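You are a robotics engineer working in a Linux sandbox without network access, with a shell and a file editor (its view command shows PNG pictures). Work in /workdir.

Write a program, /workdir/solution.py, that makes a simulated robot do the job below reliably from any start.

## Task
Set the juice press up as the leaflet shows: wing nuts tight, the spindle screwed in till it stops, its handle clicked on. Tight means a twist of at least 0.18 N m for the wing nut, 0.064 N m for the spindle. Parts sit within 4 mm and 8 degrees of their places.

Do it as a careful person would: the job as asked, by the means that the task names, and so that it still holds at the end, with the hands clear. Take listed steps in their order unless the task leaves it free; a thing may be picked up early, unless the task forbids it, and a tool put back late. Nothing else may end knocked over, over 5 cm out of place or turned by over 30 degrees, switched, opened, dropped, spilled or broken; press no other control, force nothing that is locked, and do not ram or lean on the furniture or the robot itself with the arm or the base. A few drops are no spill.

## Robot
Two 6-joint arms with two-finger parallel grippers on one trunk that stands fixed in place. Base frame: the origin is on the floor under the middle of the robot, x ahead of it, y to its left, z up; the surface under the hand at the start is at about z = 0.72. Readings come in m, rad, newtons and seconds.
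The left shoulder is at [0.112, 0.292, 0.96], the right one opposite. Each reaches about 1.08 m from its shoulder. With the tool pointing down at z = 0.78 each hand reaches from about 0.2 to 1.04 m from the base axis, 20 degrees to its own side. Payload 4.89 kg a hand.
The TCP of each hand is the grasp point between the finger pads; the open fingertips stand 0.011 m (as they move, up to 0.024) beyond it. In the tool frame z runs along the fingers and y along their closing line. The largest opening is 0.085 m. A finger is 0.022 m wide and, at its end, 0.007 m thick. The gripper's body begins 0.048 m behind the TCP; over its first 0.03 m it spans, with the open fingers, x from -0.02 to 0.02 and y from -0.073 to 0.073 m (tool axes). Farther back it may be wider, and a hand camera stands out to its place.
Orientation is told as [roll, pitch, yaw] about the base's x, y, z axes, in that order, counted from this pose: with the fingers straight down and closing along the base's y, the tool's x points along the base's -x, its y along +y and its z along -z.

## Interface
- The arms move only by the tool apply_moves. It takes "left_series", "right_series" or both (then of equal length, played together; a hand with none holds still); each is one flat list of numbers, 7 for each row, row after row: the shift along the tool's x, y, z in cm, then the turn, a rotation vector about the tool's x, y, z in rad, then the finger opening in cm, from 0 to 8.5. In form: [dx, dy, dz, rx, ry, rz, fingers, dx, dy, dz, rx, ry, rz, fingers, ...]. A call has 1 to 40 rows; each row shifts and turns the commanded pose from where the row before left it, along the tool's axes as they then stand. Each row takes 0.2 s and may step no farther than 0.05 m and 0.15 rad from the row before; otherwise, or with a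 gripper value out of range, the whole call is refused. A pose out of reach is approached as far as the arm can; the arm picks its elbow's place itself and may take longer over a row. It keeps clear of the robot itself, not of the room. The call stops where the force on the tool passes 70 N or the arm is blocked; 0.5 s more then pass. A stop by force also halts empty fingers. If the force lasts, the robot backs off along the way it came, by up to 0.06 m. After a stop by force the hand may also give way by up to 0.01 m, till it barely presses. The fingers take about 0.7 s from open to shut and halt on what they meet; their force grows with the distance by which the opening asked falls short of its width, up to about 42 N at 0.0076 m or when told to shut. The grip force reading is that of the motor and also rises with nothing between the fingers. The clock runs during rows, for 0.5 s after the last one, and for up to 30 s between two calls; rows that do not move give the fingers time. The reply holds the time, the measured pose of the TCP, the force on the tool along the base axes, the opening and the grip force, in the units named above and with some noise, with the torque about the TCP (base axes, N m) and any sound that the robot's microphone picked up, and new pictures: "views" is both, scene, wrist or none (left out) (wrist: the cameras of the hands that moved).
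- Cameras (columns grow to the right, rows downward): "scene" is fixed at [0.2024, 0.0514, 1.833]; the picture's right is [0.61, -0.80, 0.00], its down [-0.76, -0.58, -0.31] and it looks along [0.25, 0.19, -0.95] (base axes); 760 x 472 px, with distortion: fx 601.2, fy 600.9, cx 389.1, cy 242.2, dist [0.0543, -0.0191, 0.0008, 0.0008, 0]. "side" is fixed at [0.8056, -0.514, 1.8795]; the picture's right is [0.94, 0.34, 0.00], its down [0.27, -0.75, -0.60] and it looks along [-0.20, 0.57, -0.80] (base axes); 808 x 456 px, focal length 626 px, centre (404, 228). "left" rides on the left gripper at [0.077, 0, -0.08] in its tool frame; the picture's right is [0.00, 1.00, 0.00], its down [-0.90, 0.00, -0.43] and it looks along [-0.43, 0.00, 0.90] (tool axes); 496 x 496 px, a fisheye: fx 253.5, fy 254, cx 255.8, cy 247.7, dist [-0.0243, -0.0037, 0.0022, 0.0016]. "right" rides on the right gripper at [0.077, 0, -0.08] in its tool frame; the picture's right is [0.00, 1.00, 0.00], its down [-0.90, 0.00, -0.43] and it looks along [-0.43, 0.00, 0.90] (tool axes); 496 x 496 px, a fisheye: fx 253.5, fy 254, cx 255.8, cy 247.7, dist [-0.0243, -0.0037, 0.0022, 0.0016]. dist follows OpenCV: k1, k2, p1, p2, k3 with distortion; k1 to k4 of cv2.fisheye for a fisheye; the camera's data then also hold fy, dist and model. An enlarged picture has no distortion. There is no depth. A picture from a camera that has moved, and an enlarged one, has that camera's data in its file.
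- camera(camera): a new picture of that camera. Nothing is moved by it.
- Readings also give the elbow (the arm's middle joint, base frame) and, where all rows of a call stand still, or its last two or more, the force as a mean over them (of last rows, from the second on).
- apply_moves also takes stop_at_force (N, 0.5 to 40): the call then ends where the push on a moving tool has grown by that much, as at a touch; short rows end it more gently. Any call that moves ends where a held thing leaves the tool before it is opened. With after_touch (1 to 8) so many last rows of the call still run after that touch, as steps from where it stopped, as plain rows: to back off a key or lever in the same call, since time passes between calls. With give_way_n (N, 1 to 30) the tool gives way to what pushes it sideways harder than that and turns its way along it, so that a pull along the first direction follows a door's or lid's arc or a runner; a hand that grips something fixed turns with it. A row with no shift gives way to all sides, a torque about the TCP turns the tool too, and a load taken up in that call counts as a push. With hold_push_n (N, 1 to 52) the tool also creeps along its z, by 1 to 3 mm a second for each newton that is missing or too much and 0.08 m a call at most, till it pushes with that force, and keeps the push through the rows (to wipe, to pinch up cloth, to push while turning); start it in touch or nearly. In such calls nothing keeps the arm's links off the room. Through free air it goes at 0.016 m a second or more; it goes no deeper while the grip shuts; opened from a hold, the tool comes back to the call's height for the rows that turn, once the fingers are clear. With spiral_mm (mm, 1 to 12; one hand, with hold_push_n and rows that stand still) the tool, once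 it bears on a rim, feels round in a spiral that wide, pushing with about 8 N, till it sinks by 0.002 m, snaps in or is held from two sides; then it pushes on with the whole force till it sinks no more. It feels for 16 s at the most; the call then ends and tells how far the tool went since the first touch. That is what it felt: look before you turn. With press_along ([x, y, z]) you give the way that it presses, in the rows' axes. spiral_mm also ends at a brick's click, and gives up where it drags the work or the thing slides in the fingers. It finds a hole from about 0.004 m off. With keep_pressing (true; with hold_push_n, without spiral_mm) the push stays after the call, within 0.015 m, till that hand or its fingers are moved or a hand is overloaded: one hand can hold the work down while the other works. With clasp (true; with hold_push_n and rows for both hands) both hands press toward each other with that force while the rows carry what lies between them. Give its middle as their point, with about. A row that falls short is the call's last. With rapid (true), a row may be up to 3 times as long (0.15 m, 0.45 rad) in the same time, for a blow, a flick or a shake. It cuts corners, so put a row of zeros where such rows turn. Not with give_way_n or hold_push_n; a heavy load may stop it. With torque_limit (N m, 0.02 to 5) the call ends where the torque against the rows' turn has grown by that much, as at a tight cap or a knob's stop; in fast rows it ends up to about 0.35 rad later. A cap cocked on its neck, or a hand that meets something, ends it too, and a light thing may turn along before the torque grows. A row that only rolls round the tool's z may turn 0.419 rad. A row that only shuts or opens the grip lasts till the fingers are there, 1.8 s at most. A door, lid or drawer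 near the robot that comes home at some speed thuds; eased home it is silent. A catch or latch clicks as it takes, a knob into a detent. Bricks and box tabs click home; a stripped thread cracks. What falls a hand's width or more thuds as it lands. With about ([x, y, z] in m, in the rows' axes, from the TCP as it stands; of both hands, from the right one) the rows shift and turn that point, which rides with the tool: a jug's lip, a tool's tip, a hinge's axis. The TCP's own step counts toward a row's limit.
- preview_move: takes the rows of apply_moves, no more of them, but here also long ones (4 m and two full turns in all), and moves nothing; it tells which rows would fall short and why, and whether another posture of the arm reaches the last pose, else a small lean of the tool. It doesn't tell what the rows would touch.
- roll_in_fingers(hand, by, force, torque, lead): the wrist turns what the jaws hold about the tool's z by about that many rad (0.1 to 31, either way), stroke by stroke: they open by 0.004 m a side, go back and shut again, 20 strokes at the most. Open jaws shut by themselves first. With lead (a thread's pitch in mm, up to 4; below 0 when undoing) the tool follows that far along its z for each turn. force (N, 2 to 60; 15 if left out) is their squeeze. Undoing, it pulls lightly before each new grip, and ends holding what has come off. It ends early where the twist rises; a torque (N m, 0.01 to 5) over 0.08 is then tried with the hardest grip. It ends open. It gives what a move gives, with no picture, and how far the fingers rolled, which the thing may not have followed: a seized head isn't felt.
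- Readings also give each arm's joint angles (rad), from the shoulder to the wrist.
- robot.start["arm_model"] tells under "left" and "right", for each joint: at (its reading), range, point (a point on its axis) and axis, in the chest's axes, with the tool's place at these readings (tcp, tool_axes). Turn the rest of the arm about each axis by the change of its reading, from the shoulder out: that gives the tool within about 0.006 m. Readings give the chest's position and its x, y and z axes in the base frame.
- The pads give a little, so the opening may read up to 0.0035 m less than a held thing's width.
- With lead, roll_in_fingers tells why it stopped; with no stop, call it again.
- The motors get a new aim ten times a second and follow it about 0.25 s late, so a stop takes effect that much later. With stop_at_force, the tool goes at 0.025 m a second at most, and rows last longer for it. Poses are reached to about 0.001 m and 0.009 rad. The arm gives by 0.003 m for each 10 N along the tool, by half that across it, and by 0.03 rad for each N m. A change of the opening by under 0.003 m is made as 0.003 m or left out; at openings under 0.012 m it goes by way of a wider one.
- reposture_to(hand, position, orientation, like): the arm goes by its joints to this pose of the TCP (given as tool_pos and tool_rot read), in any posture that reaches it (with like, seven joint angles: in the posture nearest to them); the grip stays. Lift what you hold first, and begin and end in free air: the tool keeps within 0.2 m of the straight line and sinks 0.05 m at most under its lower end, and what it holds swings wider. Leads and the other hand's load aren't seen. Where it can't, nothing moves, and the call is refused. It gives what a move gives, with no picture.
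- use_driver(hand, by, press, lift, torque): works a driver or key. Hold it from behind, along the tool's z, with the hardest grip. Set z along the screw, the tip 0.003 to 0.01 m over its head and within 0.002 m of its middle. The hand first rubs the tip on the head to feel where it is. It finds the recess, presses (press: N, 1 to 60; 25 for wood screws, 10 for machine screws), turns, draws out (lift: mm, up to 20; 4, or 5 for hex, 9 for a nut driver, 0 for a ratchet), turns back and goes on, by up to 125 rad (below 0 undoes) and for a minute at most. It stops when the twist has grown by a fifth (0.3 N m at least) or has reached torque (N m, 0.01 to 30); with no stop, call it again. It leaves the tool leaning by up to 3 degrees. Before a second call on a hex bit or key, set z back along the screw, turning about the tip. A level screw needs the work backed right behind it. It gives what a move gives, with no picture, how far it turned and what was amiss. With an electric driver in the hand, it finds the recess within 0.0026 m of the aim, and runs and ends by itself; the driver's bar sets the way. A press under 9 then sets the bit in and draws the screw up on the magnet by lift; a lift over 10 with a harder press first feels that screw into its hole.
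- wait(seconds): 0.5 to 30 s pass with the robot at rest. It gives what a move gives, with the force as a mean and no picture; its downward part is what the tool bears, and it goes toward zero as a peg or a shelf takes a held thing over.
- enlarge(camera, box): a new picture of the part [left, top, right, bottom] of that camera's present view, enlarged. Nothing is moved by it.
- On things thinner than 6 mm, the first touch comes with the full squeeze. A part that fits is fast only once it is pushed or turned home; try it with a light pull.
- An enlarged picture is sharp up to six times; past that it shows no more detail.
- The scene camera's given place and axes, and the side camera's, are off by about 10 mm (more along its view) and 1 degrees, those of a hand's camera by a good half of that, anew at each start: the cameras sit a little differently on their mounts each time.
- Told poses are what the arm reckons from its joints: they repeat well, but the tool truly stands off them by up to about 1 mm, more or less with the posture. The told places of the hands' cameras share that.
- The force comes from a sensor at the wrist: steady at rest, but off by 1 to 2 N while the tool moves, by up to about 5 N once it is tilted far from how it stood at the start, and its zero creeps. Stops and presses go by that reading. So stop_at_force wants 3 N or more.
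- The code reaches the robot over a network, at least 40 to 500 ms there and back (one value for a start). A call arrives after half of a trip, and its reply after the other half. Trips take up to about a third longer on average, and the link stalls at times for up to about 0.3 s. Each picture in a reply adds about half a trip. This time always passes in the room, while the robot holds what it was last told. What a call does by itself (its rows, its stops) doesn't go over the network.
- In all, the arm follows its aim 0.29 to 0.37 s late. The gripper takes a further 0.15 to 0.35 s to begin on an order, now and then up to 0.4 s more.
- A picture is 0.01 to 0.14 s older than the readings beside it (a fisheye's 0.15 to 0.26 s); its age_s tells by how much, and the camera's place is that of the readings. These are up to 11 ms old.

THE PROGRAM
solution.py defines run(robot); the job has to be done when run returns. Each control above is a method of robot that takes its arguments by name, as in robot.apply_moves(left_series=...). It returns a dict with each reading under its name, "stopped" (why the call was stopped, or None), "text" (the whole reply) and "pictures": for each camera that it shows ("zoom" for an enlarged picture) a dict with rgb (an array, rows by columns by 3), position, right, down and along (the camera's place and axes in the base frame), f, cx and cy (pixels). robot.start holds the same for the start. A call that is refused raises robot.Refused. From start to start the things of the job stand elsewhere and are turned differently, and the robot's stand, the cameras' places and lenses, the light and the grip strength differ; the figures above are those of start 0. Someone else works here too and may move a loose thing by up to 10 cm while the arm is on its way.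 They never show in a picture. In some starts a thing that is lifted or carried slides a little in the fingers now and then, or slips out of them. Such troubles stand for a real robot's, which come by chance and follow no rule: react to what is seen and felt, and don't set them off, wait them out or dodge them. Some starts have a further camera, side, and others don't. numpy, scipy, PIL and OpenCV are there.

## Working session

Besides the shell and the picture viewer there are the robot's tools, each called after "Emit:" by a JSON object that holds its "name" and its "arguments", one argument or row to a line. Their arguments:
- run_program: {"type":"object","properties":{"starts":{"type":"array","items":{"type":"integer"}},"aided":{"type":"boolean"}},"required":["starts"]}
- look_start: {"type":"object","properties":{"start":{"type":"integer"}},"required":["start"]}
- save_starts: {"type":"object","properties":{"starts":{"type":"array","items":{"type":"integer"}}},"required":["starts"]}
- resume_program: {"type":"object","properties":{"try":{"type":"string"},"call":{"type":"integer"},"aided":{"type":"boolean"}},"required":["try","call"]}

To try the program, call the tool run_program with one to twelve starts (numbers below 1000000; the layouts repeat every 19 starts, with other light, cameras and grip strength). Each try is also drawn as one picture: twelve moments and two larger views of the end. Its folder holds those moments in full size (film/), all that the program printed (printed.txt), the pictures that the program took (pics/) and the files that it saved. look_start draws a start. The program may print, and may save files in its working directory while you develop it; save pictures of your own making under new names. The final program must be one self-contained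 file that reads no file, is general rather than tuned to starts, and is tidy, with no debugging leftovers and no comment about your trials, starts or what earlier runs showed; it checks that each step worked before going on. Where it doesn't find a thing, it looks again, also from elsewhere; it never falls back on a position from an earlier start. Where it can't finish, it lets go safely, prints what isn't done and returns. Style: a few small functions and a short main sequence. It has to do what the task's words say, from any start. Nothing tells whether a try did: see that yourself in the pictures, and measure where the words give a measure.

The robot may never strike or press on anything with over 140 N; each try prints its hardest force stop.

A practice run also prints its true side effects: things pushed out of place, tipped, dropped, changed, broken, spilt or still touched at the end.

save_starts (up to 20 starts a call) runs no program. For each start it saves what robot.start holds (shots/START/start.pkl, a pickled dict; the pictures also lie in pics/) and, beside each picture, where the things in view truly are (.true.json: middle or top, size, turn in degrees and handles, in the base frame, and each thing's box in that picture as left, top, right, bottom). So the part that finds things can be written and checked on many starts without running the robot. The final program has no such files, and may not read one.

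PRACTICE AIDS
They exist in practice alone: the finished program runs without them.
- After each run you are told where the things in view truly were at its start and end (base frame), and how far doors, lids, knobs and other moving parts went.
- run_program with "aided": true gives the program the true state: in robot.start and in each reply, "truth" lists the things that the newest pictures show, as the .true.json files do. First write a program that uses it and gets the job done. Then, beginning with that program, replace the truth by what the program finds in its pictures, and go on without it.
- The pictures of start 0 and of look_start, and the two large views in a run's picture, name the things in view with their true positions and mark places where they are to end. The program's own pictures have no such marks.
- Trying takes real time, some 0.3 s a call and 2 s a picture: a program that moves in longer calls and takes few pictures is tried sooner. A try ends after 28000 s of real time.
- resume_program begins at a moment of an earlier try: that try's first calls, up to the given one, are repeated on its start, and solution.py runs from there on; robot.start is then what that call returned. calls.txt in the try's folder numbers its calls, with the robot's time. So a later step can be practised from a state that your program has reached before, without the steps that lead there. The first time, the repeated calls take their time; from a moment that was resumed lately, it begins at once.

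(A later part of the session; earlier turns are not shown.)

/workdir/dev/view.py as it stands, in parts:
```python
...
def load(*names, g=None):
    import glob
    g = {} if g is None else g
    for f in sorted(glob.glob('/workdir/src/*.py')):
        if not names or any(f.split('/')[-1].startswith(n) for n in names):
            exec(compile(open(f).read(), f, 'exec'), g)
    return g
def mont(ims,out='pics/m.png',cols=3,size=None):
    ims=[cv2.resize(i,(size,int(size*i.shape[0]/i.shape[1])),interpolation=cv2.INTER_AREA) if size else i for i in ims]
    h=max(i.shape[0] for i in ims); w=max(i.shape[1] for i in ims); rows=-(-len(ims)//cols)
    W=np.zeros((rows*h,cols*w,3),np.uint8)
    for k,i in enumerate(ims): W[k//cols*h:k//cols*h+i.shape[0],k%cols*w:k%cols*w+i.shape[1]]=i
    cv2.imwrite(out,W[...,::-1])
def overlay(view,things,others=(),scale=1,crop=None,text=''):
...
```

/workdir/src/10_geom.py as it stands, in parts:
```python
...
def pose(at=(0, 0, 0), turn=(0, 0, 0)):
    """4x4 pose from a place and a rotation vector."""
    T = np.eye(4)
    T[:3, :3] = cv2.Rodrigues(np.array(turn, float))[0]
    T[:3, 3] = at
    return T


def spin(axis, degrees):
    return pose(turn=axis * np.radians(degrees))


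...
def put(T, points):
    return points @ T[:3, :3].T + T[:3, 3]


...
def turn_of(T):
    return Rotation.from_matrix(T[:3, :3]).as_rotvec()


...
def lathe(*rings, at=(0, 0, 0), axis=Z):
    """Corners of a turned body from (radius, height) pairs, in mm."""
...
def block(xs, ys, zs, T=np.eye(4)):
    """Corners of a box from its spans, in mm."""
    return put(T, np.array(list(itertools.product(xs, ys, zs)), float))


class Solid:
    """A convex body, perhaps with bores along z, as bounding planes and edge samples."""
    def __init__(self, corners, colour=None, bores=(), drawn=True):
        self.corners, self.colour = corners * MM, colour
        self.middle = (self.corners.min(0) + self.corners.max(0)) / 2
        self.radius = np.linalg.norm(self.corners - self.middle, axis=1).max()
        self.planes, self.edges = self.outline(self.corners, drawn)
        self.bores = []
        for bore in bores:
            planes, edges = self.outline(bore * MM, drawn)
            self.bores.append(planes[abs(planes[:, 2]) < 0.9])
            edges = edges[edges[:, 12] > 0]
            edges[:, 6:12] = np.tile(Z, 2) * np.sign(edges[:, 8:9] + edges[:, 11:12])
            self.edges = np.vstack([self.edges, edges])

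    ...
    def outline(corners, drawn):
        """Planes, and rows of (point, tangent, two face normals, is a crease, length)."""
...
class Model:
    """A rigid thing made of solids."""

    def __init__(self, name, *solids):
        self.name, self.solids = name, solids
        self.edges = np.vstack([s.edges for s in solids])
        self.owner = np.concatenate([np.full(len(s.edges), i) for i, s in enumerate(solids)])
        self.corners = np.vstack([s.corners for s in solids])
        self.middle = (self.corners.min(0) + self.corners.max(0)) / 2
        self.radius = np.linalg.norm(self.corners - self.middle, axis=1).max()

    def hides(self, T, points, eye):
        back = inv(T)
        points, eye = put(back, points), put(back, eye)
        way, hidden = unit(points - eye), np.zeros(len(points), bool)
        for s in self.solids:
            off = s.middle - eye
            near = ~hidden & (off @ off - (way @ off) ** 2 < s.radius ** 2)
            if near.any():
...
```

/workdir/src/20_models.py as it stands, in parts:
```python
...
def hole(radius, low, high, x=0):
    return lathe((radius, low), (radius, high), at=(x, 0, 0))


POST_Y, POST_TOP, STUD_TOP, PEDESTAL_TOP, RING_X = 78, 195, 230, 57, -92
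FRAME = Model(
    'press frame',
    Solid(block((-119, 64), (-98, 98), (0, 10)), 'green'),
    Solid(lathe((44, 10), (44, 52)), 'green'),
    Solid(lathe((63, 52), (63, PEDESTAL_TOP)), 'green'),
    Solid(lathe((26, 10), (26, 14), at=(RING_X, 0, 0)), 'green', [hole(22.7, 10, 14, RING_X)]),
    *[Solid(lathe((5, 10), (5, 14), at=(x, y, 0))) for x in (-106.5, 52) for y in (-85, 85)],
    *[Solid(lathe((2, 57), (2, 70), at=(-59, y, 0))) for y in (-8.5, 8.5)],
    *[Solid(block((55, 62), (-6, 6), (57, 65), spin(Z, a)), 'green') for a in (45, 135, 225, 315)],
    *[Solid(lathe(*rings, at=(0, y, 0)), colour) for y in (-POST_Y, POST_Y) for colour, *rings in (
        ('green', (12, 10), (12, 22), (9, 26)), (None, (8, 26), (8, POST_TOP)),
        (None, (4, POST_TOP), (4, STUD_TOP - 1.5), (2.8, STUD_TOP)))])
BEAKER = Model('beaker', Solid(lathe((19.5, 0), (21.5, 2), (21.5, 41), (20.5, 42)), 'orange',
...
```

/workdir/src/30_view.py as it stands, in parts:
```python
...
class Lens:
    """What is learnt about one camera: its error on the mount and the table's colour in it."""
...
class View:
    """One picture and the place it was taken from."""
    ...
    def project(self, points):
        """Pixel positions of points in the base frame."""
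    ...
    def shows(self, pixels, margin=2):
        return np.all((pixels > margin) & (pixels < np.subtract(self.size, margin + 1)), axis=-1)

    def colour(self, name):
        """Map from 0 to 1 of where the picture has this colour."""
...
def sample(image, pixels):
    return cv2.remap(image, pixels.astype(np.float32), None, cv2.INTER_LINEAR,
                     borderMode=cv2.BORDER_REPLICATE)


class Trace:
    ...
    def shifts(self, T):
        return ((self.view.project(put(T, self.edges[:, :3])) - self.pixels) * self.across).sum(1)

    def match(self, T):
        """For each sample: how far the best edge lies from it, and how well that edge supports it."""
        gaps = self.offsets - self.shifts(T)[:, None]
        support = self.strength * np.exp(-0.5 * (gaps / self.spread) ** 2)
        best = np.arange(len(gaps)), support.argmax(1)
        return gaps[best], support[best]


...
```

View /workdir/pics/m.png

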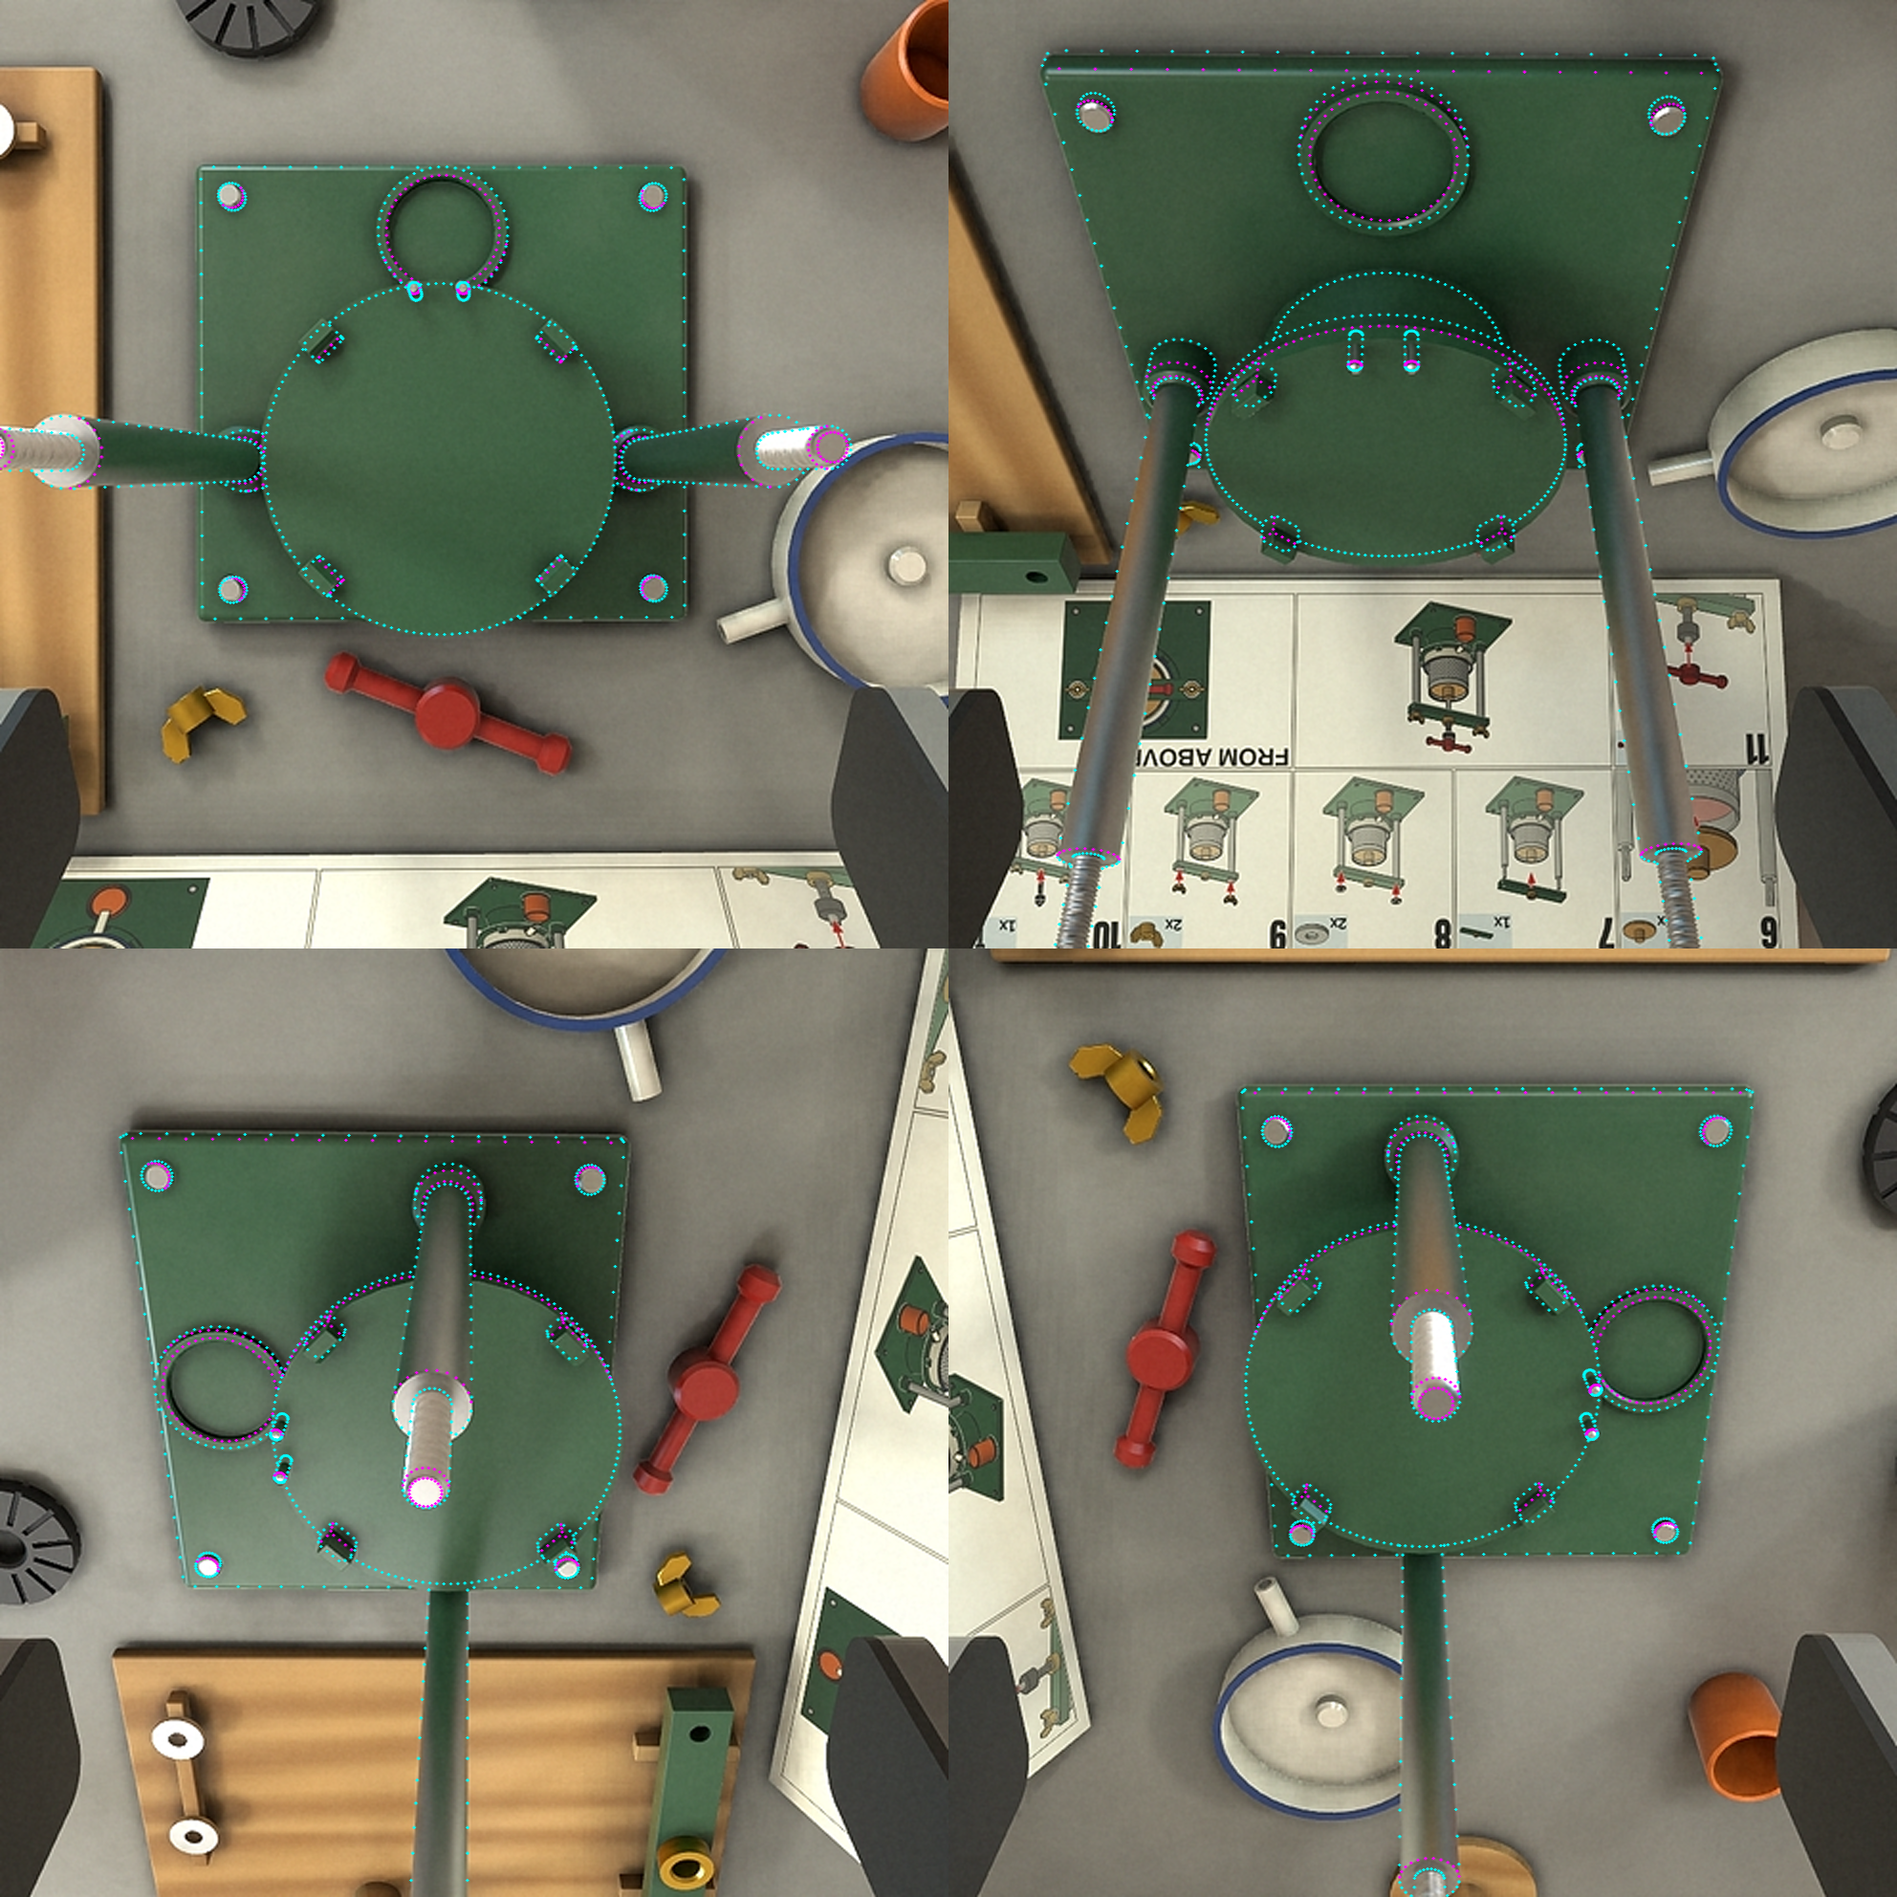

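```bash
cd /workdir; cat > dev/dims.py <<'EOF'
"""fit numeric dims: builder(**params)->Model ; cases = [(T, views, freedom, others)]"""
import numpy as np
def fitdims(g,builder,params,cases,reaches=(.002,.001,.0006,.0004,.0004),sigma=3.,lens=None):
    CH=g['ConvexHull']; names=list(params); p=dict(params)
    for reach in reaches:
        hulls=[]
        def rec(c): hulls.append(CH(c)); return hulls[-1]
        g['ConvexHull']=rec; M=builder(**p); D=[]
        for n in names:
            it=iter(hulls); g['ConvexHull']=lambda c: next(it)
            for e in (1e-4,-1e-4):
                it=iter(hulls); q=dict(p); q[n]+=e; M2=builder(**q)
                if len(M2.edges)==len(M.edges): break
            D.append((M2.edges[:,:3]-M.edges[:,:3])/e)
        g['ConvexHull']=CH; D=np.array(D)
        key={tuple(e[:6]):i for i,e in enumerate(M.edges)}
        for rep in range(2):
            n=len(names)+6*len(cases)+6; H=np.zeros((n,n)); b=np.zeros(n); sc=[]
            for ci,c in enumerate(cases):
                c[0],s=g['fit'](M,c[0],c[1],c[2],[reach],c[3],lens=lens); sc.append(round(float(s),2)); T=c[0]
                for v in c[1]:
                    t=g['Trace'](M,T,v,reach,c[3])
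                    if not len(t.edges): continue
                    gap,sup=t.match(T); idx=[key[tuple(e[:6])] for e in t.edges]
                    J=np.zeros((len(gap),n))
                    for k in range(len(names)):
                        J[:,k]=((v.project(g['put'](T,t.edges[:,:3]+D[k][idx]*.01))-t.pixels)*t.across).sum(1)/.01
                    for k in range(6):
                        J[:,len(names)+6*ci+k]=t.shifts(g['nudge'](M,T,np.eye(6)[k]*1e-5))/1e-5
                        if lens:
                            e0=lens.error; s=np.eye(6)[k]*1e-5; lens.error=e0@g['pose'](s[:3],s[3:]); J[:,n-6+k]=t.shifts(T)/1e-5; lens.error=e0
                    w=sup*t.weight/t.spread**2/4
                    H+=J.T*w@J; b+=J.T*w@gap
            pr=np.r_[[sigma]*len(names),np.concatenate([np.array(c[2])+1e-7 for c in cases]),[.005]*3+[.01]*3]
            C=np.linalg.inv(H+np.diag(pr**-2.)); x=C@b
            for k,nm in enumerate(names): p[nm]+=x[k]*1.3
            M=builder(**p)
            break
    print(M.name,sc,{n:'%.2f±%.2f'%(p[n],np.sqrt(C[k,k])) for k,n in enumerate(names)})
    for c in cases: print('   ',(c[0][:3,3]*1000).round(1),np.degrees(g['turn_of'](c[0])).round(1))
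    return M
EOF
cat > dev/meas1.py <<'EOF'
import sys,pickle,time; sys.path.insert(0,'dev')
from view import *
from dims import fitdims
G=load(); globals().update(G)
L=pickle.load(open('runs/003_start0/log.pkl','rb'))
lens=Lens(L[0][2])
x=np.array([1.41,-.39,6.27,-3.9,11.6,4.9])/1000; lens.error=pose(x[:3],x[3:])
V=[View(l[2],lens) for l in L[:25]]
def frame(x0=-119,x1=64,hy=98,pr=63,pz0=56,pz=62,rx=-92,ro=26,ri=22.7,rz=15,bx0=-106,bx1=52,by=85,br=4.6,bz=14,px=-59,py=8.5,pegz=72,l0=55,l1=62,lw=6,lz=70,cr=12.5,cz=22,cz2=26,PY=78,PT=195,ST=230,colr=44,postr=8,sr=4):
    return Model('frame',Solid(block((x0,x1),(-hy,hy),(0,10)),'green'),Solid(lathe((colr,10),(colr,pz0)),'green'),Solid(lathe((pr,pz0),(pr,pz)),'green'),
    Solid(lathe((ro,10),(ro,rz),at=(rx,0,0)),'green',[hole(ri,10,rz,rx)]),
    *[Solid(lathe((br,10),(br,bz),at=(x,y,0))) for x in (bx0,bx1) for y in (-by,by)],
    *[Solid(lathe((2,pz),(2,pegz),at=(px,y,0))) for y in (-py,py)],
    *[Solid(block((l0,l1),(-lw,lw),(pz,lz),spin(Z,a)),'green') for a in (45,135,225,315)],
    *[Solid(lathe(*rings,at=(0,y,0)),colour) for y in (-PY,PY) for colour,*rings in (('green',(cr,10),(cr,cz),(9,cz2)),(None,(postr,cz2),(postr,PT)),(None,(sr,PT),(sr,ST-1.5),(2.8,ST)))])
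import inspect
def go(b,cases,**k): return fitdims(G,b,{n:float(p.default) for n,p in inspect.signature(b).parameters.items()},cases,**k)
flat=[.004,.004,1e-5,1e-5,1e-5,.1]; rnd=[.004,.004,1e-5,1e-5,1e-5,1e-5]
out=[]
def show(M,cases,n=2):
    for c in cases:
        for v in c[1][:n]: out.append(overlay(v,[(M,c[0])],scale=1,crop=330))
if __name__=='__main__':
    c=[[pose((.5745,.2622,.72)),[V[i] for i in (1,3,5,7,9,0,2,4,6,8)],flat,[]]]
    M=go(frame,c,lens=lens); print(lens.error[:3,3]*1000,turn_of(lens.error)*1000); FR=[(M,c[0][0])]
    sv=[V[i] for i in (1,3,5,7,9)]
    def beaker(r0=19.5,z0=2,r=21.5,z1=41,r2=20.5,H=42,ri=18.5): return Model('beaker',Solid(lathe((r0,0),(r,z0),(r,z1),(r2,H)),'orange',[hole(ri,3,H)]))
    c=[[pose((.422,.456,.72)),[V[10],V[11]],rnd,[]]]; show(go(beaker,c),c)
    def basket(r=43,z1=74,r2=42,H=75,ri=40,zf=57,rb=42): return Model('basket',Solid(lathe((rb,0),(r,z1),(r2,H)),None,[hole(ri,0,H)]),Solid(lathe((ri,15),(ri,zf)),'red'))
    c=[[pose((.324,.316,.72)),[V[12],V[13]],rnd,[]]]; show(go(basket,c),c)
    def disc(r=29.5,H=10,ri=10): return Model('disc',Solid(lathe((r,0),(r,H)),'black',[hole(ri,0,H)]))
    c=[[pose((.379,.183,.72)),[V[14],V[15]],rnd,[]]]; show(go(disc,c),c)
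    def washer(r=11.5,H=3,ri=4.3): return Model('washer',Solid(lathe((r,0),(r,H)),'grey',[hole(ri,0,H)]))
    c=[[pose((.445,y,.737)),[V[16],V[17]],rnd,[]] for y in(.017,.082)]; show(go(washer,c),c[:1])
    def spindle(r=6,z0=85,z1=100,R=13.5,R2=12.5,rp=5,H=113): return Model('spindle',Solid(lathe((r,32),(r,z0))),Solid(lathe((R,z0),(R,z1),(R2,z1+1)),'black'),Solid(lathe((rp,z1+1),(rp,H-1),(rp-1,H))))
    c=[[pose((.535,-.043,.728)),[V[18],V[19],V[20]],rnd,[]]]; show(go(spindle,c),c)
    def nut(r=8,H=12.5,x0=7,z0=3,x1=13.5,z1=4.5,x2=19,z2=15,x3=17,z3=21,x4=11.5,z4=21,x5=6,t=1.5):
        return Model('nut',Solid(lathe((r,0),(r,H)),'brass',[hole(4.5,0,H)]),*[Solid(np.array([(s*x,y,z) for x,z in [(x0,z0),(x1,z1),(x2,z2),(x3,z3),(x4,z4),(x5,H)] for y in (-t,t)]),'brass') for s in(1,-1)])
    lie=lambda p,yaw: pose(p)@spin(Z,yaw)@spin(X,90)@pose((0,0,-.0105))
    c=[[lie((.563,-.079,.736),1),[V[20],V[18],V[19]],flat,[]],[lie((.68,.162,.728),125),[V[22],V[1],V[5],V[7],V[9]],flat,[]]]; M=go(nut,c); show(M,c[:1],3); show(M,c[1:],1)
    def handle(R=12.5,z1=16.5,R2=10.8,H=18,r=5,zc=9,x0=39,x1=42,x2=48,x3=52,rk=7.5,re=4): return Model('handle',Solid(lathe((R,0),(R,z1),(R2,H)),'red'),Solid(lathe((r,-42),(r,42),at=(0,0,zc),axis=X),'red'),*[Solid(lathe((r,s*x0),(rk,s*x1),(rk,s*x2),(re,s*x3),at=(0,0,zc),axis=X),'red') for s in (-1,1)])
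    c=[[pose((.678,.264,.72))@spin(Z,69),[V[23],V[5],V[7],V[1],V[9]],flat,[]]]; show(go(handle,c),c)
    def pan(r=52.7,R=53.5,Ri=50,ri=48.5,z1=22,H=24,rp=7.7,zp=10,rs=5,zs=8,xs=80.5,zf=3): return Model('pan',Solid(lathe((r,0),(r,z1)),'white',[hole(ri,zf,z1)]),Solid(lathe((R,z1),(R,H)),'blue',[hole(Ri,z1,H)]),Solid(lathe((48.5,0),(48.5,zf)),drawn=False),Solid(lathe((rp,zf),(rp,zp-2),(rp-1.7,zp))),Solid(lathe((rs,-xs),(rs,-52),at=(0,0,zs),axis=X)))
    c=[[pose((.624,.44,.72))@spin(Z,109),[V[24],V[3],V[7],V[1],V[5]],flat,FR]]; show(go(pan,c),c)
    def beam(hx=92,hy=14,H=16,rh=5,hp=78,rb=13,H2=26,ri=8): return Model('beam',Solid(block((-hx,hx),(-hy,hy),(0,H)),'green',[hole(rh,0,H,x) for x in(-hp,hp)]),Solid(lathe((rb,H),(rb,H2)),'brass',[hole(ri,H,H2)]))
    c=[[pose((.69,.022,.738))@spin(Z,-90),[V[21],V[3],V[5],V[9]],flat,FR]]; show(go(beam,c),c)
    mont(out,cols=5)
EOF
python3 dev/meas1.py
```

```text
frame [0.56] {'x0': '-122.88±0.31', 'x1': '67.64±0.18', 'hy': '102.49±0.24', 'pr': '65.15±0.16', 'pz0': '56.93±0.21', 'pz': '63.12±0.14', 'rx': '-94.94±0.25', 'ro': '26.94±0.11', 'ri': '22.70±0.12', 'rz': '13.87±0.24', 'bx0': '-109.93±0.28', 'bx1': '53.99±0.17', 'by': '88.15±0.22', 'br': '4.69±0.06', 'bz': '13.17±0.24', 'px': '-61.15±0.19', 'py': '8.85±0.11', 'pegz': '72.08±0.26', 'l0': '56.78±0.18', 'l1': '64.22±0.19', 'lw': '6.20±0.09', 'lz': '72.16±0.24', 'cr': '13.33±0.10', 'cz': '26.70±0.39', 'cz2': '24.17±3.00', 'PY': '80.84±0.20', 'PT': '201.29±0.38', 'ST': '236.57±0.47', 'colr': '48.77±0.33', 'postr': '8.12±0.04', 'sr': '3.89±0.04'}
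    [574.4 261.9 720. ] [-0. -0.  0.]
[ 0.7784272  -0.66862697 -5.49819611] [-5.69253209 13.45499228  1.33282254]
beaker [0.62] {'r0': '19.50±3.00', 'z0': '-0.21±0.59', 'r': '21.83±0.16', 'z1': '35.75±1.62', 'r2': '19.98±0.05', 'H': '41.59±0.12', 'ri': '19.99±0.06'}
    [422.2 456.3 720. ] [0. 0. 0.]
basket [0.52] {'r': '42.94±0.04', 'z1': '75.76±0.12', 'r2': '42.88±0.25', 'H': '71.04±0.36', 'ri': '42.79±0.07', 'zf': '59.34±0.21', 'rb': '41.71±0.13'}
    [323.5 315.6 720. ] [ 0. -0. -0.]
disc [0.59] {'r': '31.55±0.05', 'H': '8.19±0.16', 'ri': '10.84±0.09'}
    [378.4 183.  720. ] [ 0. -0. -0.]
washer [0.75, 0.76] {'r': '12.65±0.05', 'H': '2.77±0.16', 'ri': '4.73±0.08'}
    [444.7  15.1 737. ] [-0. -0.  0.]
    [444.7  83.5 737. ] [ 0. -0.  0.]
spindle [0.57] {'r': '6.23±0.13', 'z0': '83.01±0.90', 'z1': '99.45±0.25', 'R': '12.94±0.46', 'R2': '14.59±0.08', 'rp': '5.15±0.06', 'H': '113.77±0.22'}
    [534.5 -42.8 728. ] [0. 0. 0.]
nut [0.49, 0.35] {'r': '8.45±0.10', 'H': '12.21±0.13', 'x0': '6.83±2.89', 'z0': '3.59±0.95', 'x1': '14.30±0.38', 'z1': '5.76±0.37', 'x2': '19.37±0.20', 'z2': '13.85±0.42', 'x3': '17.40±0.28', 'z3': '21.62±0.41', 'x4': '11.95±0.27', 'z4': '21.83±0.37', 'x5': '7.13±0.21', 't': '-0.09±0.21'}
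    [562.7 -68.8 736. ] [90.   1.4  1.4]
    [671.5 156.1 728. ] [48.7 94.5 94.5]
handle [0.52] {'R': '13.15±0.12', 'z1': '16.75±0.84', 'R2': '12.86±0.15', 'H': '17.82±0.73', 'r': '4.93±0.10', 'zc': '10.26±0.30', 'x0': '41.25±0.27', 'x1': '44.16±0.22', 'x2': '50.55±0.21', 'x3': '53.31±0.20', 'rk': '7.76±0.14', 're': '4.53±0.50'}
    [680.6 263.9 720. ] [ 0.  -0.  68.6]
pan [0.15] {'r': '52.07±0.52', 'R': '53.38±0.15', 'Ri': '49.86±0.14', 'ri': '49.05±0.15', 'z1': '20.67±0.43', 'H': '23.32±0.28', 'rp': '5.78±0.47', 'zp': '11.44±1.00', 'rs': '4.47±0.13', 'zs': '10.55±0.54', 'xs': '81.45±1.35', 'zf': '-0.56±3.00'}
    [622.4 444.7 720. ] [ -0.    0.  109.5]
beam [0.48] {'hx': '94.44±0.15', 'hy': '14.35±0.07', 'H': '18.06±0.37', 'rh': '5.05±0.13', 'hp': '80.47±0.19', 'rb': '13.53±0.10', 'H2': '25.28±0.60', 'ri': '6.90±0.16'}
    [690.   21.9 738. ] [  0.   0. -90.]
```

View /workdir/pics/m.png

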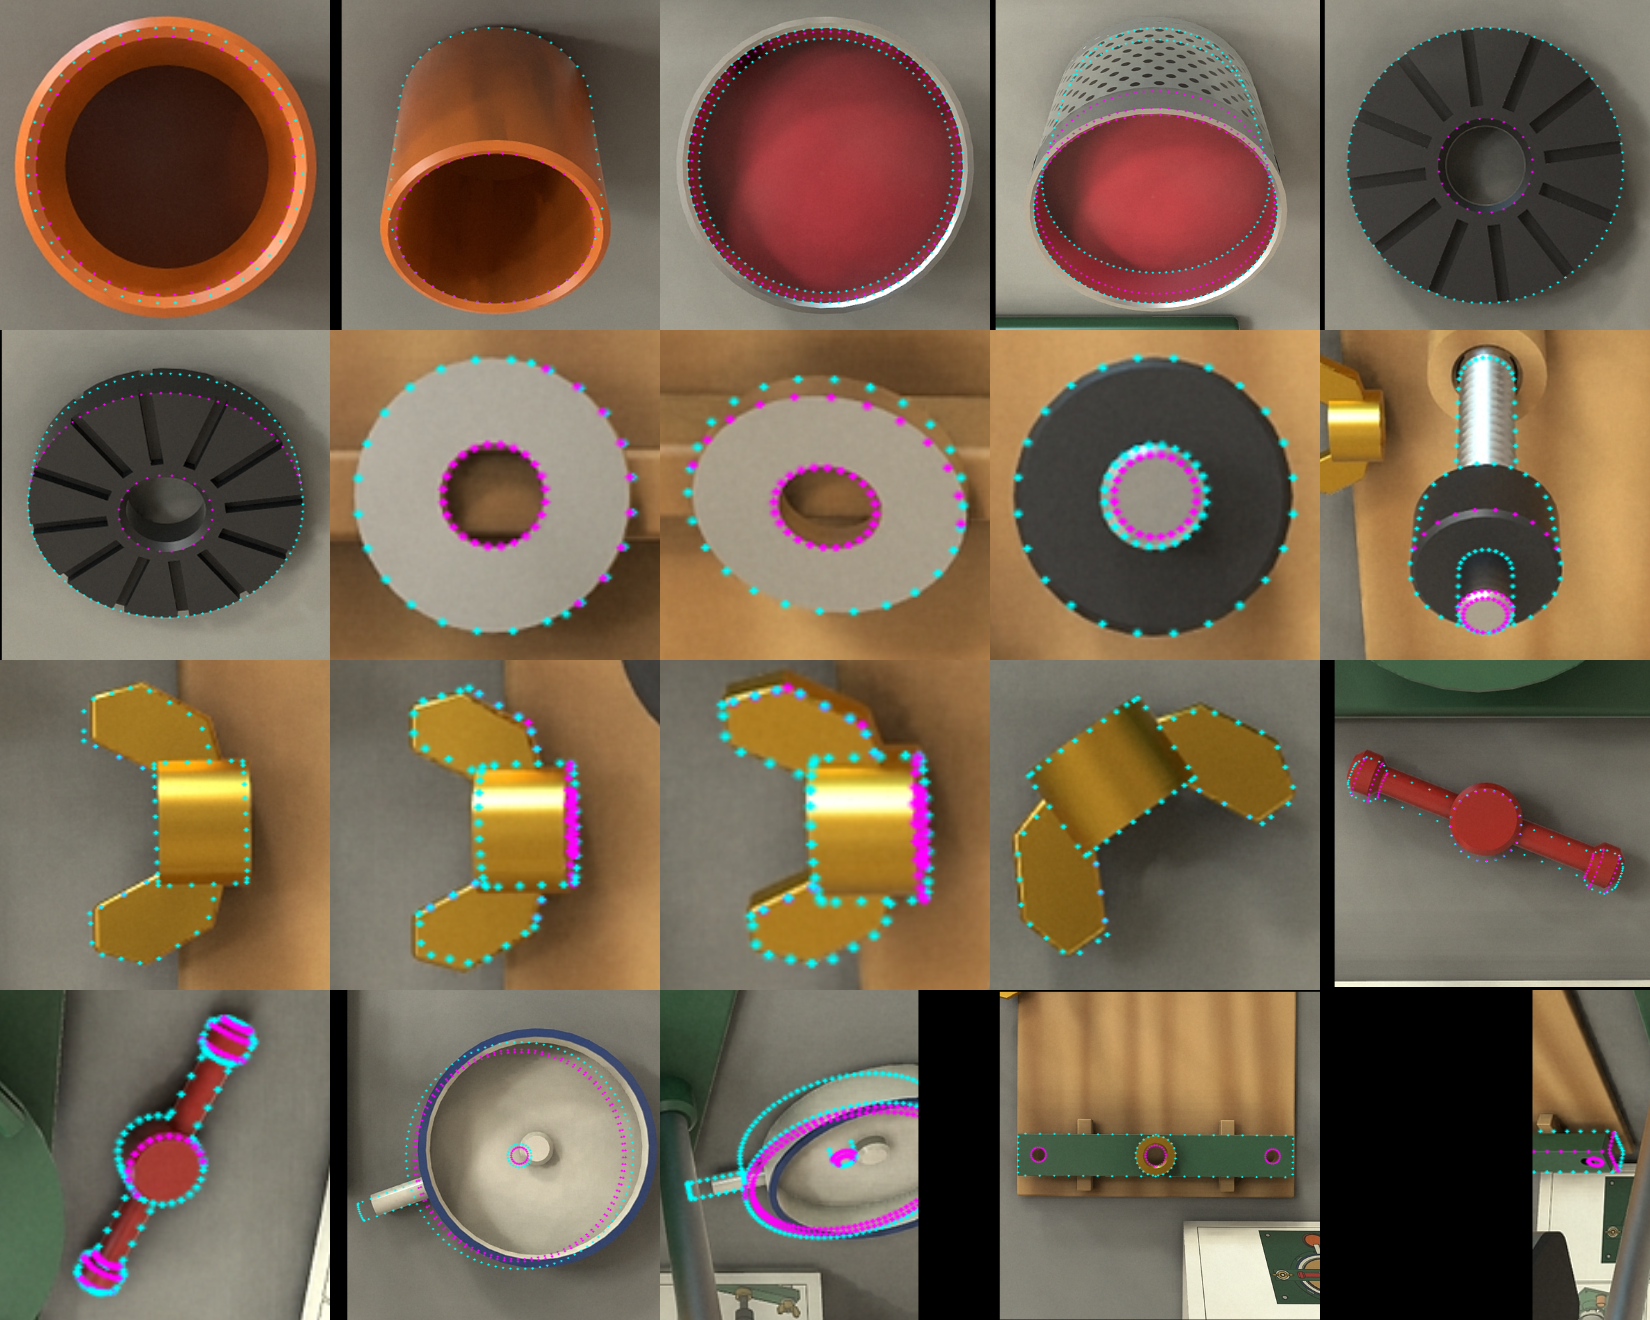

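```bash
cd /workdir; python3 - <<'EOF'
s=open('src/10_geom.py').read()
s=s.replace("""        self.bores = []
        for bore in bores:
            planes, edges = self.outline(bore * MM, drawn)
""","""        self.bores, self.bore_corners = [], [bore * MM for bore in bores]
        for bore in self.bore_corners:
            planes, edges = self.outline(bore, drawn)
""")
s=s.replace('''    """A rigid thing made of solids."""

    def __init__(self, name, *solids):
        self.name, self.solids = name, solids
''','''    """A rigid thing made of solids.

    colour is the one to search it by, fold its symmetry about its z (0 if round), and rests are
    the turns in which it may lie.
    """

    def __init__(self, name, *solids, colour=None, fold=0, rests=()):
        self.name, self.solids, self.colour, self.fold = name, solids, colour, fold
        self.rests = [np.eye(4), *rests]
''')
open('src/10_geom.py','w').write(s)
s=open('src/20_models.py').read()
s=s.replace("PEDESTAL_TOP, RING_X = 78, 195, 230, 57, -92","PEDESTAL_TOP, RING_X = 78, 195, 230, 61, -91.5")
s=s.replace("block((-119, 64), (-98, 98), (0, 10))","block((-118.5, 65), (-99, 99), (0, 10))").replace("lathe((44, 10), (44, 52))","lathe((47, 10), (47, 55))").replace("(63, 52)","(63, 55)")
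s=s.replace("hole(22.7, 10, 14, RING_X)","hole(22, 10, 14, RING_X)").replace("lathe((5, 10), (5, 14), at=(x, y, 0))) for x in (-106.5, 52)","lathe((4.6, 10), (4.6, 13), at=(x, y, 0))) for x in (-106, 52)")
s=s.replace("(2, 57), (2, 70)","(2, 61), (2, 70)").replace("(57, 65), spin","(61, 70), spin").replace("(12, 10), (12, 22), (9, 26)","(12.8, 10), (12.8, 25)").replace("(8, 26), (8, POST_TOP)","(8, 25), (8, POST_TOP)")
s=s.replace("(2.8, STUD_TOP)))])","(2.8, STUD_TOP)))],\n    colour='green', fold=1)")
open('src/20_models.py','w').write(s)
EOF
cat > src/40_find.py <<'EOF'
# ---------------------------------------------------------------- finding things

def outline_mask(size, pixels):
    mask = np.zeros(size[::-1], np.uint8)
    hull = cv2.convexHull(np.round(np.clip(pixels, -3000, 3000) * 8).astype(np.int32))
    return cv2.fillConvexPoly(mask, hull, 1, shift=3) > 0


def free_pixels(view, things, margin=0):
    """1 where none of these things shows in the view."""
    taken = np.zeros(view.size[::-1], np.uint8)
    for model, T in [*things, *view.cover]:
        for solid in model.solids:
            corners = put(T, solid.corners)
            if ((corners - view.eye) @ view.told[:3, 2]).min() > 0.01:
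                taken |= outline_mask(view.size, view.project(corners))
    return 1 - cv2.dilate(taken, np.ones((2 * margin + 1,) * 2, np.uint8)).astype(np.float32)


class Grid:
    """A level square raster over the table."""

    def __init__(self, middle, half, step):
        self.step, count = step, int(half / step)
        line = np.arange(-count, count + 1) * step
        self.xy = np.stack(np.meshgrid(middle[0] + line, middle[1] + line), -1)

    def gather(self, layers, z):
        """Weighted mean of (view, map, weight) layers, laid on the plane at height z."""
        total = count = 0
        sparse = cv2.resize(self.xy, (48, 48))
        for view, image, weight in layers:
            pixels = view.project(np.c_[sparse.reshape(-1, 2), np.full(48 * 48, z)])
            pixels = cv2.resize(pixels.reshape(48, 48, 2), self.xy.shape[:2])
            weight = sample(weight, pixels) * view.shows(pixels)
            total, count = total + sample(image, pixels) * weight, count + weight
        return total / (count + 1e-3), count


def template(model, T, step):
    """The model's colour as seen from above: +1 in all on it, -0.7 in all round it; its height."""
    half = int((model.radius + 8 * MM) / step)
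    size, middle = (2 * half + 1,) * 2, put(T, model.middle)[:2]
    own, height = np.zeros(size, bool), np.zeros(size)
    for solid in sorted(model.solids, key=lambda s: put(T, s.corners)[:, 2].max()):
        mask = outline_mask(size, (put(T, solid.corners)[:, :2] - middle) / step + half)
        for bore in solid.bore_corners if abs(T[2, 2]) > 0.9 else ():
            mask &= ~outline_mask(size, (put(T, bore)[:, :2] - middle) / step + half)
        own[mask] = solid.colour == model.colour
        height[mask] = (put(T, solid.corners)[:, 2].max() * 2 + put(T, solid.middle)[2]) / 3
    if not own.any():
        return None, 0
    band = np.ones((2 * int(np.ceil(5 * MM / step)) + 1,) * 2, np.uint8)
    ring = (cv2.dilate(own.astype(np.uint8), band) > 0) & ~own
    return (own / own.sum() - 0.7 * ring / ring.sum()).astype(np.float32), np.median(height[own])


def resting(model, rest, floor):
    """The pose in which the model lies in this turn with its middle over the origin."""
    x, y, _ = put(rest, model.middle)
    return pose((-x, -y, floor - put(rest, model.corners)[:, 2].min())) @ rest


def candidates(model, views, middle, half, floors, known, rests=None, count=4):
    """Poses in which the model's outline from above matches its colour in the views, best first."""
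    step = np.clip(model.radius / 18, 1.2 * MM, 4 * MM)
    grid, found = Grid(middle, half + model.radius, step), []
    layers = [(v, v.colour(model.colour), free_pixels(v, known, 1)) for v in views]
    for rest, floor in itertools.product(rests or model.rests, floors):
        T = resting(model, rest, floor)
        kernel, height = template(model, T, step)
        if kernel is None:
            continue
        image, seen = grid.gather(layers, height)
        image = np.where(seen > 0.5, image, 0.35).astype(np.float32)
        upright = abs(rest[2, 2]) > 0.99
        turns = [0] if upright and not model.fold else np.arange(0, 360 / (model.fold if upright else 1), 10)
        maps = np.array([cv2.filter2D(image, -1, template(model, spin(Z, a) @ T, step)[0]) for a in turns])
        best = maps.max(0)
        for _ in range(count):
            i = np.unravel_index(best.argmax(), best.shape)
            found.append((best[i], pose((*grid.xy[i], 0)) @ spin(Z, turns[maps[:, i[0], i[1]].argmax()]) @ T))
            best[np.linalg.norm(grid.xy - grid.xy[i], axis=2) < min(model.radius * 0.7, 0.025)] = -1
    return sorted(found, key=lambda item: -item[0])


EOF
cat > dev/room.py <<'EOF'
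import sys,pickle,time,json; sys.path.insert(0,'dev')
from view import *
G=load(); globals().update(G)
out=[]; res={}
for s in range(19):
    st=pickle.load(open(f'shots/{s}/start.pkl','rb')); row=[]
    w=[t['centre'] for c in('scene','right','left','side') for t in json.load(open(f'shots/{s}/pics/000_{c}.true.json'))['things'] if t['name']=='spindle'][0]
    for c in('scene','left','right'):
        p=st['pictures'][c]; v=View(p,Lens(p)); t=time.time()
        sc,T=candidates(FRAME,[v],(.65,.2),.4,[.72],[],count=1)[0]
        T2,s2=fit(FRAME,T,[v],[.02,.02,.01,.02,.02,.1],[.008,.004,.002,.002])
        row.append('%.2f %.2f %s %4.0f'%(sc,s2,((T2[:3,3]-w)[:2]*1000).round(),np.degrees(turn_of(T2)[2])))
        if c=='scene':
            g=np.stack(np.meshgrid(np.arange(.5,-.6,-.0035),np.arange(.55,-.5,-.0035)),-1)[...,::-1]
            P=put(T2,np.c_[g.reshape(-1,2),np.zeros(g.size//2)]); im=cv2.remap(v.rgb,v.project(P).reshape(*g.shape).astype(np.float32),None,cv2.INTER_LINEAR)
            for y in(.4,0): im[:,int((.5-y)/.0035)]=(255,0,0)
            for x in(.4,.15,-.35): im[int((.55-x)/.0035)]=(255,0,0)
            out.append(im)
    print(s,w[:2],' | '.join(row),'%.1fs'%(time.time()-t))
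mont(out,cols=5)
EOF
python3 dev/room.py
```

```text
0 [0.535, -0.043] 0.78 0.56 [ 35. 287.]    1 | 0.74 0.53 [ 33. 298.]   -0 | 0.71 0.50 [ 36. 303.]    0 0.3s
1 [0.585, 0.007] 0.78 0.54 [ 51. 332.]   -0 | 0.72 0.22 [ -8. 307.]  180 | 0.75 0.47 [ 31. 298.]   -0 0.3s
2 [0.618, -0.084] 0.79 0.22 [ -4. 313.]  180 | 0.54 0.35 [ 58. 295.]   -1 | 0.75 0.21 [  4. 292.] -179 0.3s
3 [0.635, -0.043] 0.80 0.53 [ 46. 308.]    0 | 0.47 0.21 [-16. 304.]  180 | 0.75 0.21 [-14. 307.] -180 0.3s
4 [0.685, -0.043] 0.77 0.54 [ 37. 289.]    0 | 0.56 0.38 [ 41. 313.]    0 | 0.74 0.22 [ -9. 301.] -180 0.3s
5 [0.585, -0.043] 0.75 0.54 [ 22. 309.]   -1 | 0.74 0.41 [ 33. 319.]    1 | 0.76 0.48 [ 42. 299.]   -0 0.3s
6 [0.735, -0.093] 0.74 0.22 [-15. 295.]  180 | 0.63 0.18 [-12. 299.] -180 | 0.63 0.22 [-13. 301.] -179 0.3s
7 [0.635, -0.093] 0.76 0.58 [ 41. 304.]   -1 | 0.70 0.24 [-16. 308.] -180 | 0.72 0.21 [-14. 304.] -180 0.3s
8 [0.685, -0.093] 0.58 0.18 [ 47. 306.]   78 | 0.56 0.24 [-20. 306.] -180 | 0.70 0.20 [-21. 309.] -179 0.3s
9 [0.585, -0.043] 0.73 0.55 [ 46. 285.]    0 | 0.69 0.21 [-20. 310.]  180 | 0.71 0.22 [-23. 312.] -180 0.3s
10 [0.835, -0.093] 0.76 0.58 [  7. 306.]   -1 | 0.72 0.23 [ -9. 311.]  180 | 0.34 0.28 [ 46. 301.]   -1 0.3s
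11 [0.62, -0.089] 0.75 0.52 [ 61. 298.]   -0 | 0.58 0.35 [ 47. 309.]    0 | 0.75 0.23 [ -6. 300.] -180 0.3s
12 [0.635, 0.007] 0.73 0.23 [  1. 289.]  179 | 0.72 0.17 [-16. 297.] -179 | 0.69 0.19 [ -8. 302.]  180 0.3s
13 [0.651, 0.046] 0.79 0.28 [  7. 309.] -180 | 0.75 0.22 [ 26. 314.] -180 | 0.70 0.18 [ 27. 305.]  179 0.3s
14 [0.635, 0.007] 0.74 0.51 [ 14. 287.]   -1 | 0.71 0.19 [-15. 317.]  179 | 0.73 0.22 [-26. 305.]  180 0.3s
15 [0.735, -0.043] 0.86 0.53 [ 46. 305.]    1 | 0.70 0.19 [-17. 310.]  180 | 0.71 0.20 [ -7. 308.] -180 0.3s
16 [0.635, -0.093] 0.79 0.51 [ 29. 342.]    1 | 0.56 0.23 [-11. 308.]  179 | 0.72 0.47 [ 47. 301.]   -0 0.3s
17 [0.571, -0.094] 0.82 0.60 [ 18. 321.]    1 | 0.59 0.20 [ -1. 305.] -179 | 0.73 0.24 [ 15. 299.]  180 0.2s
18 [0.585, -0.043] 0.79 0.57 [ 24. 308.]   -0 | 0.70 0.20 [-16. 301.]  179 | 0.72 0.21 [-19. 294.] -179 0.2s
```

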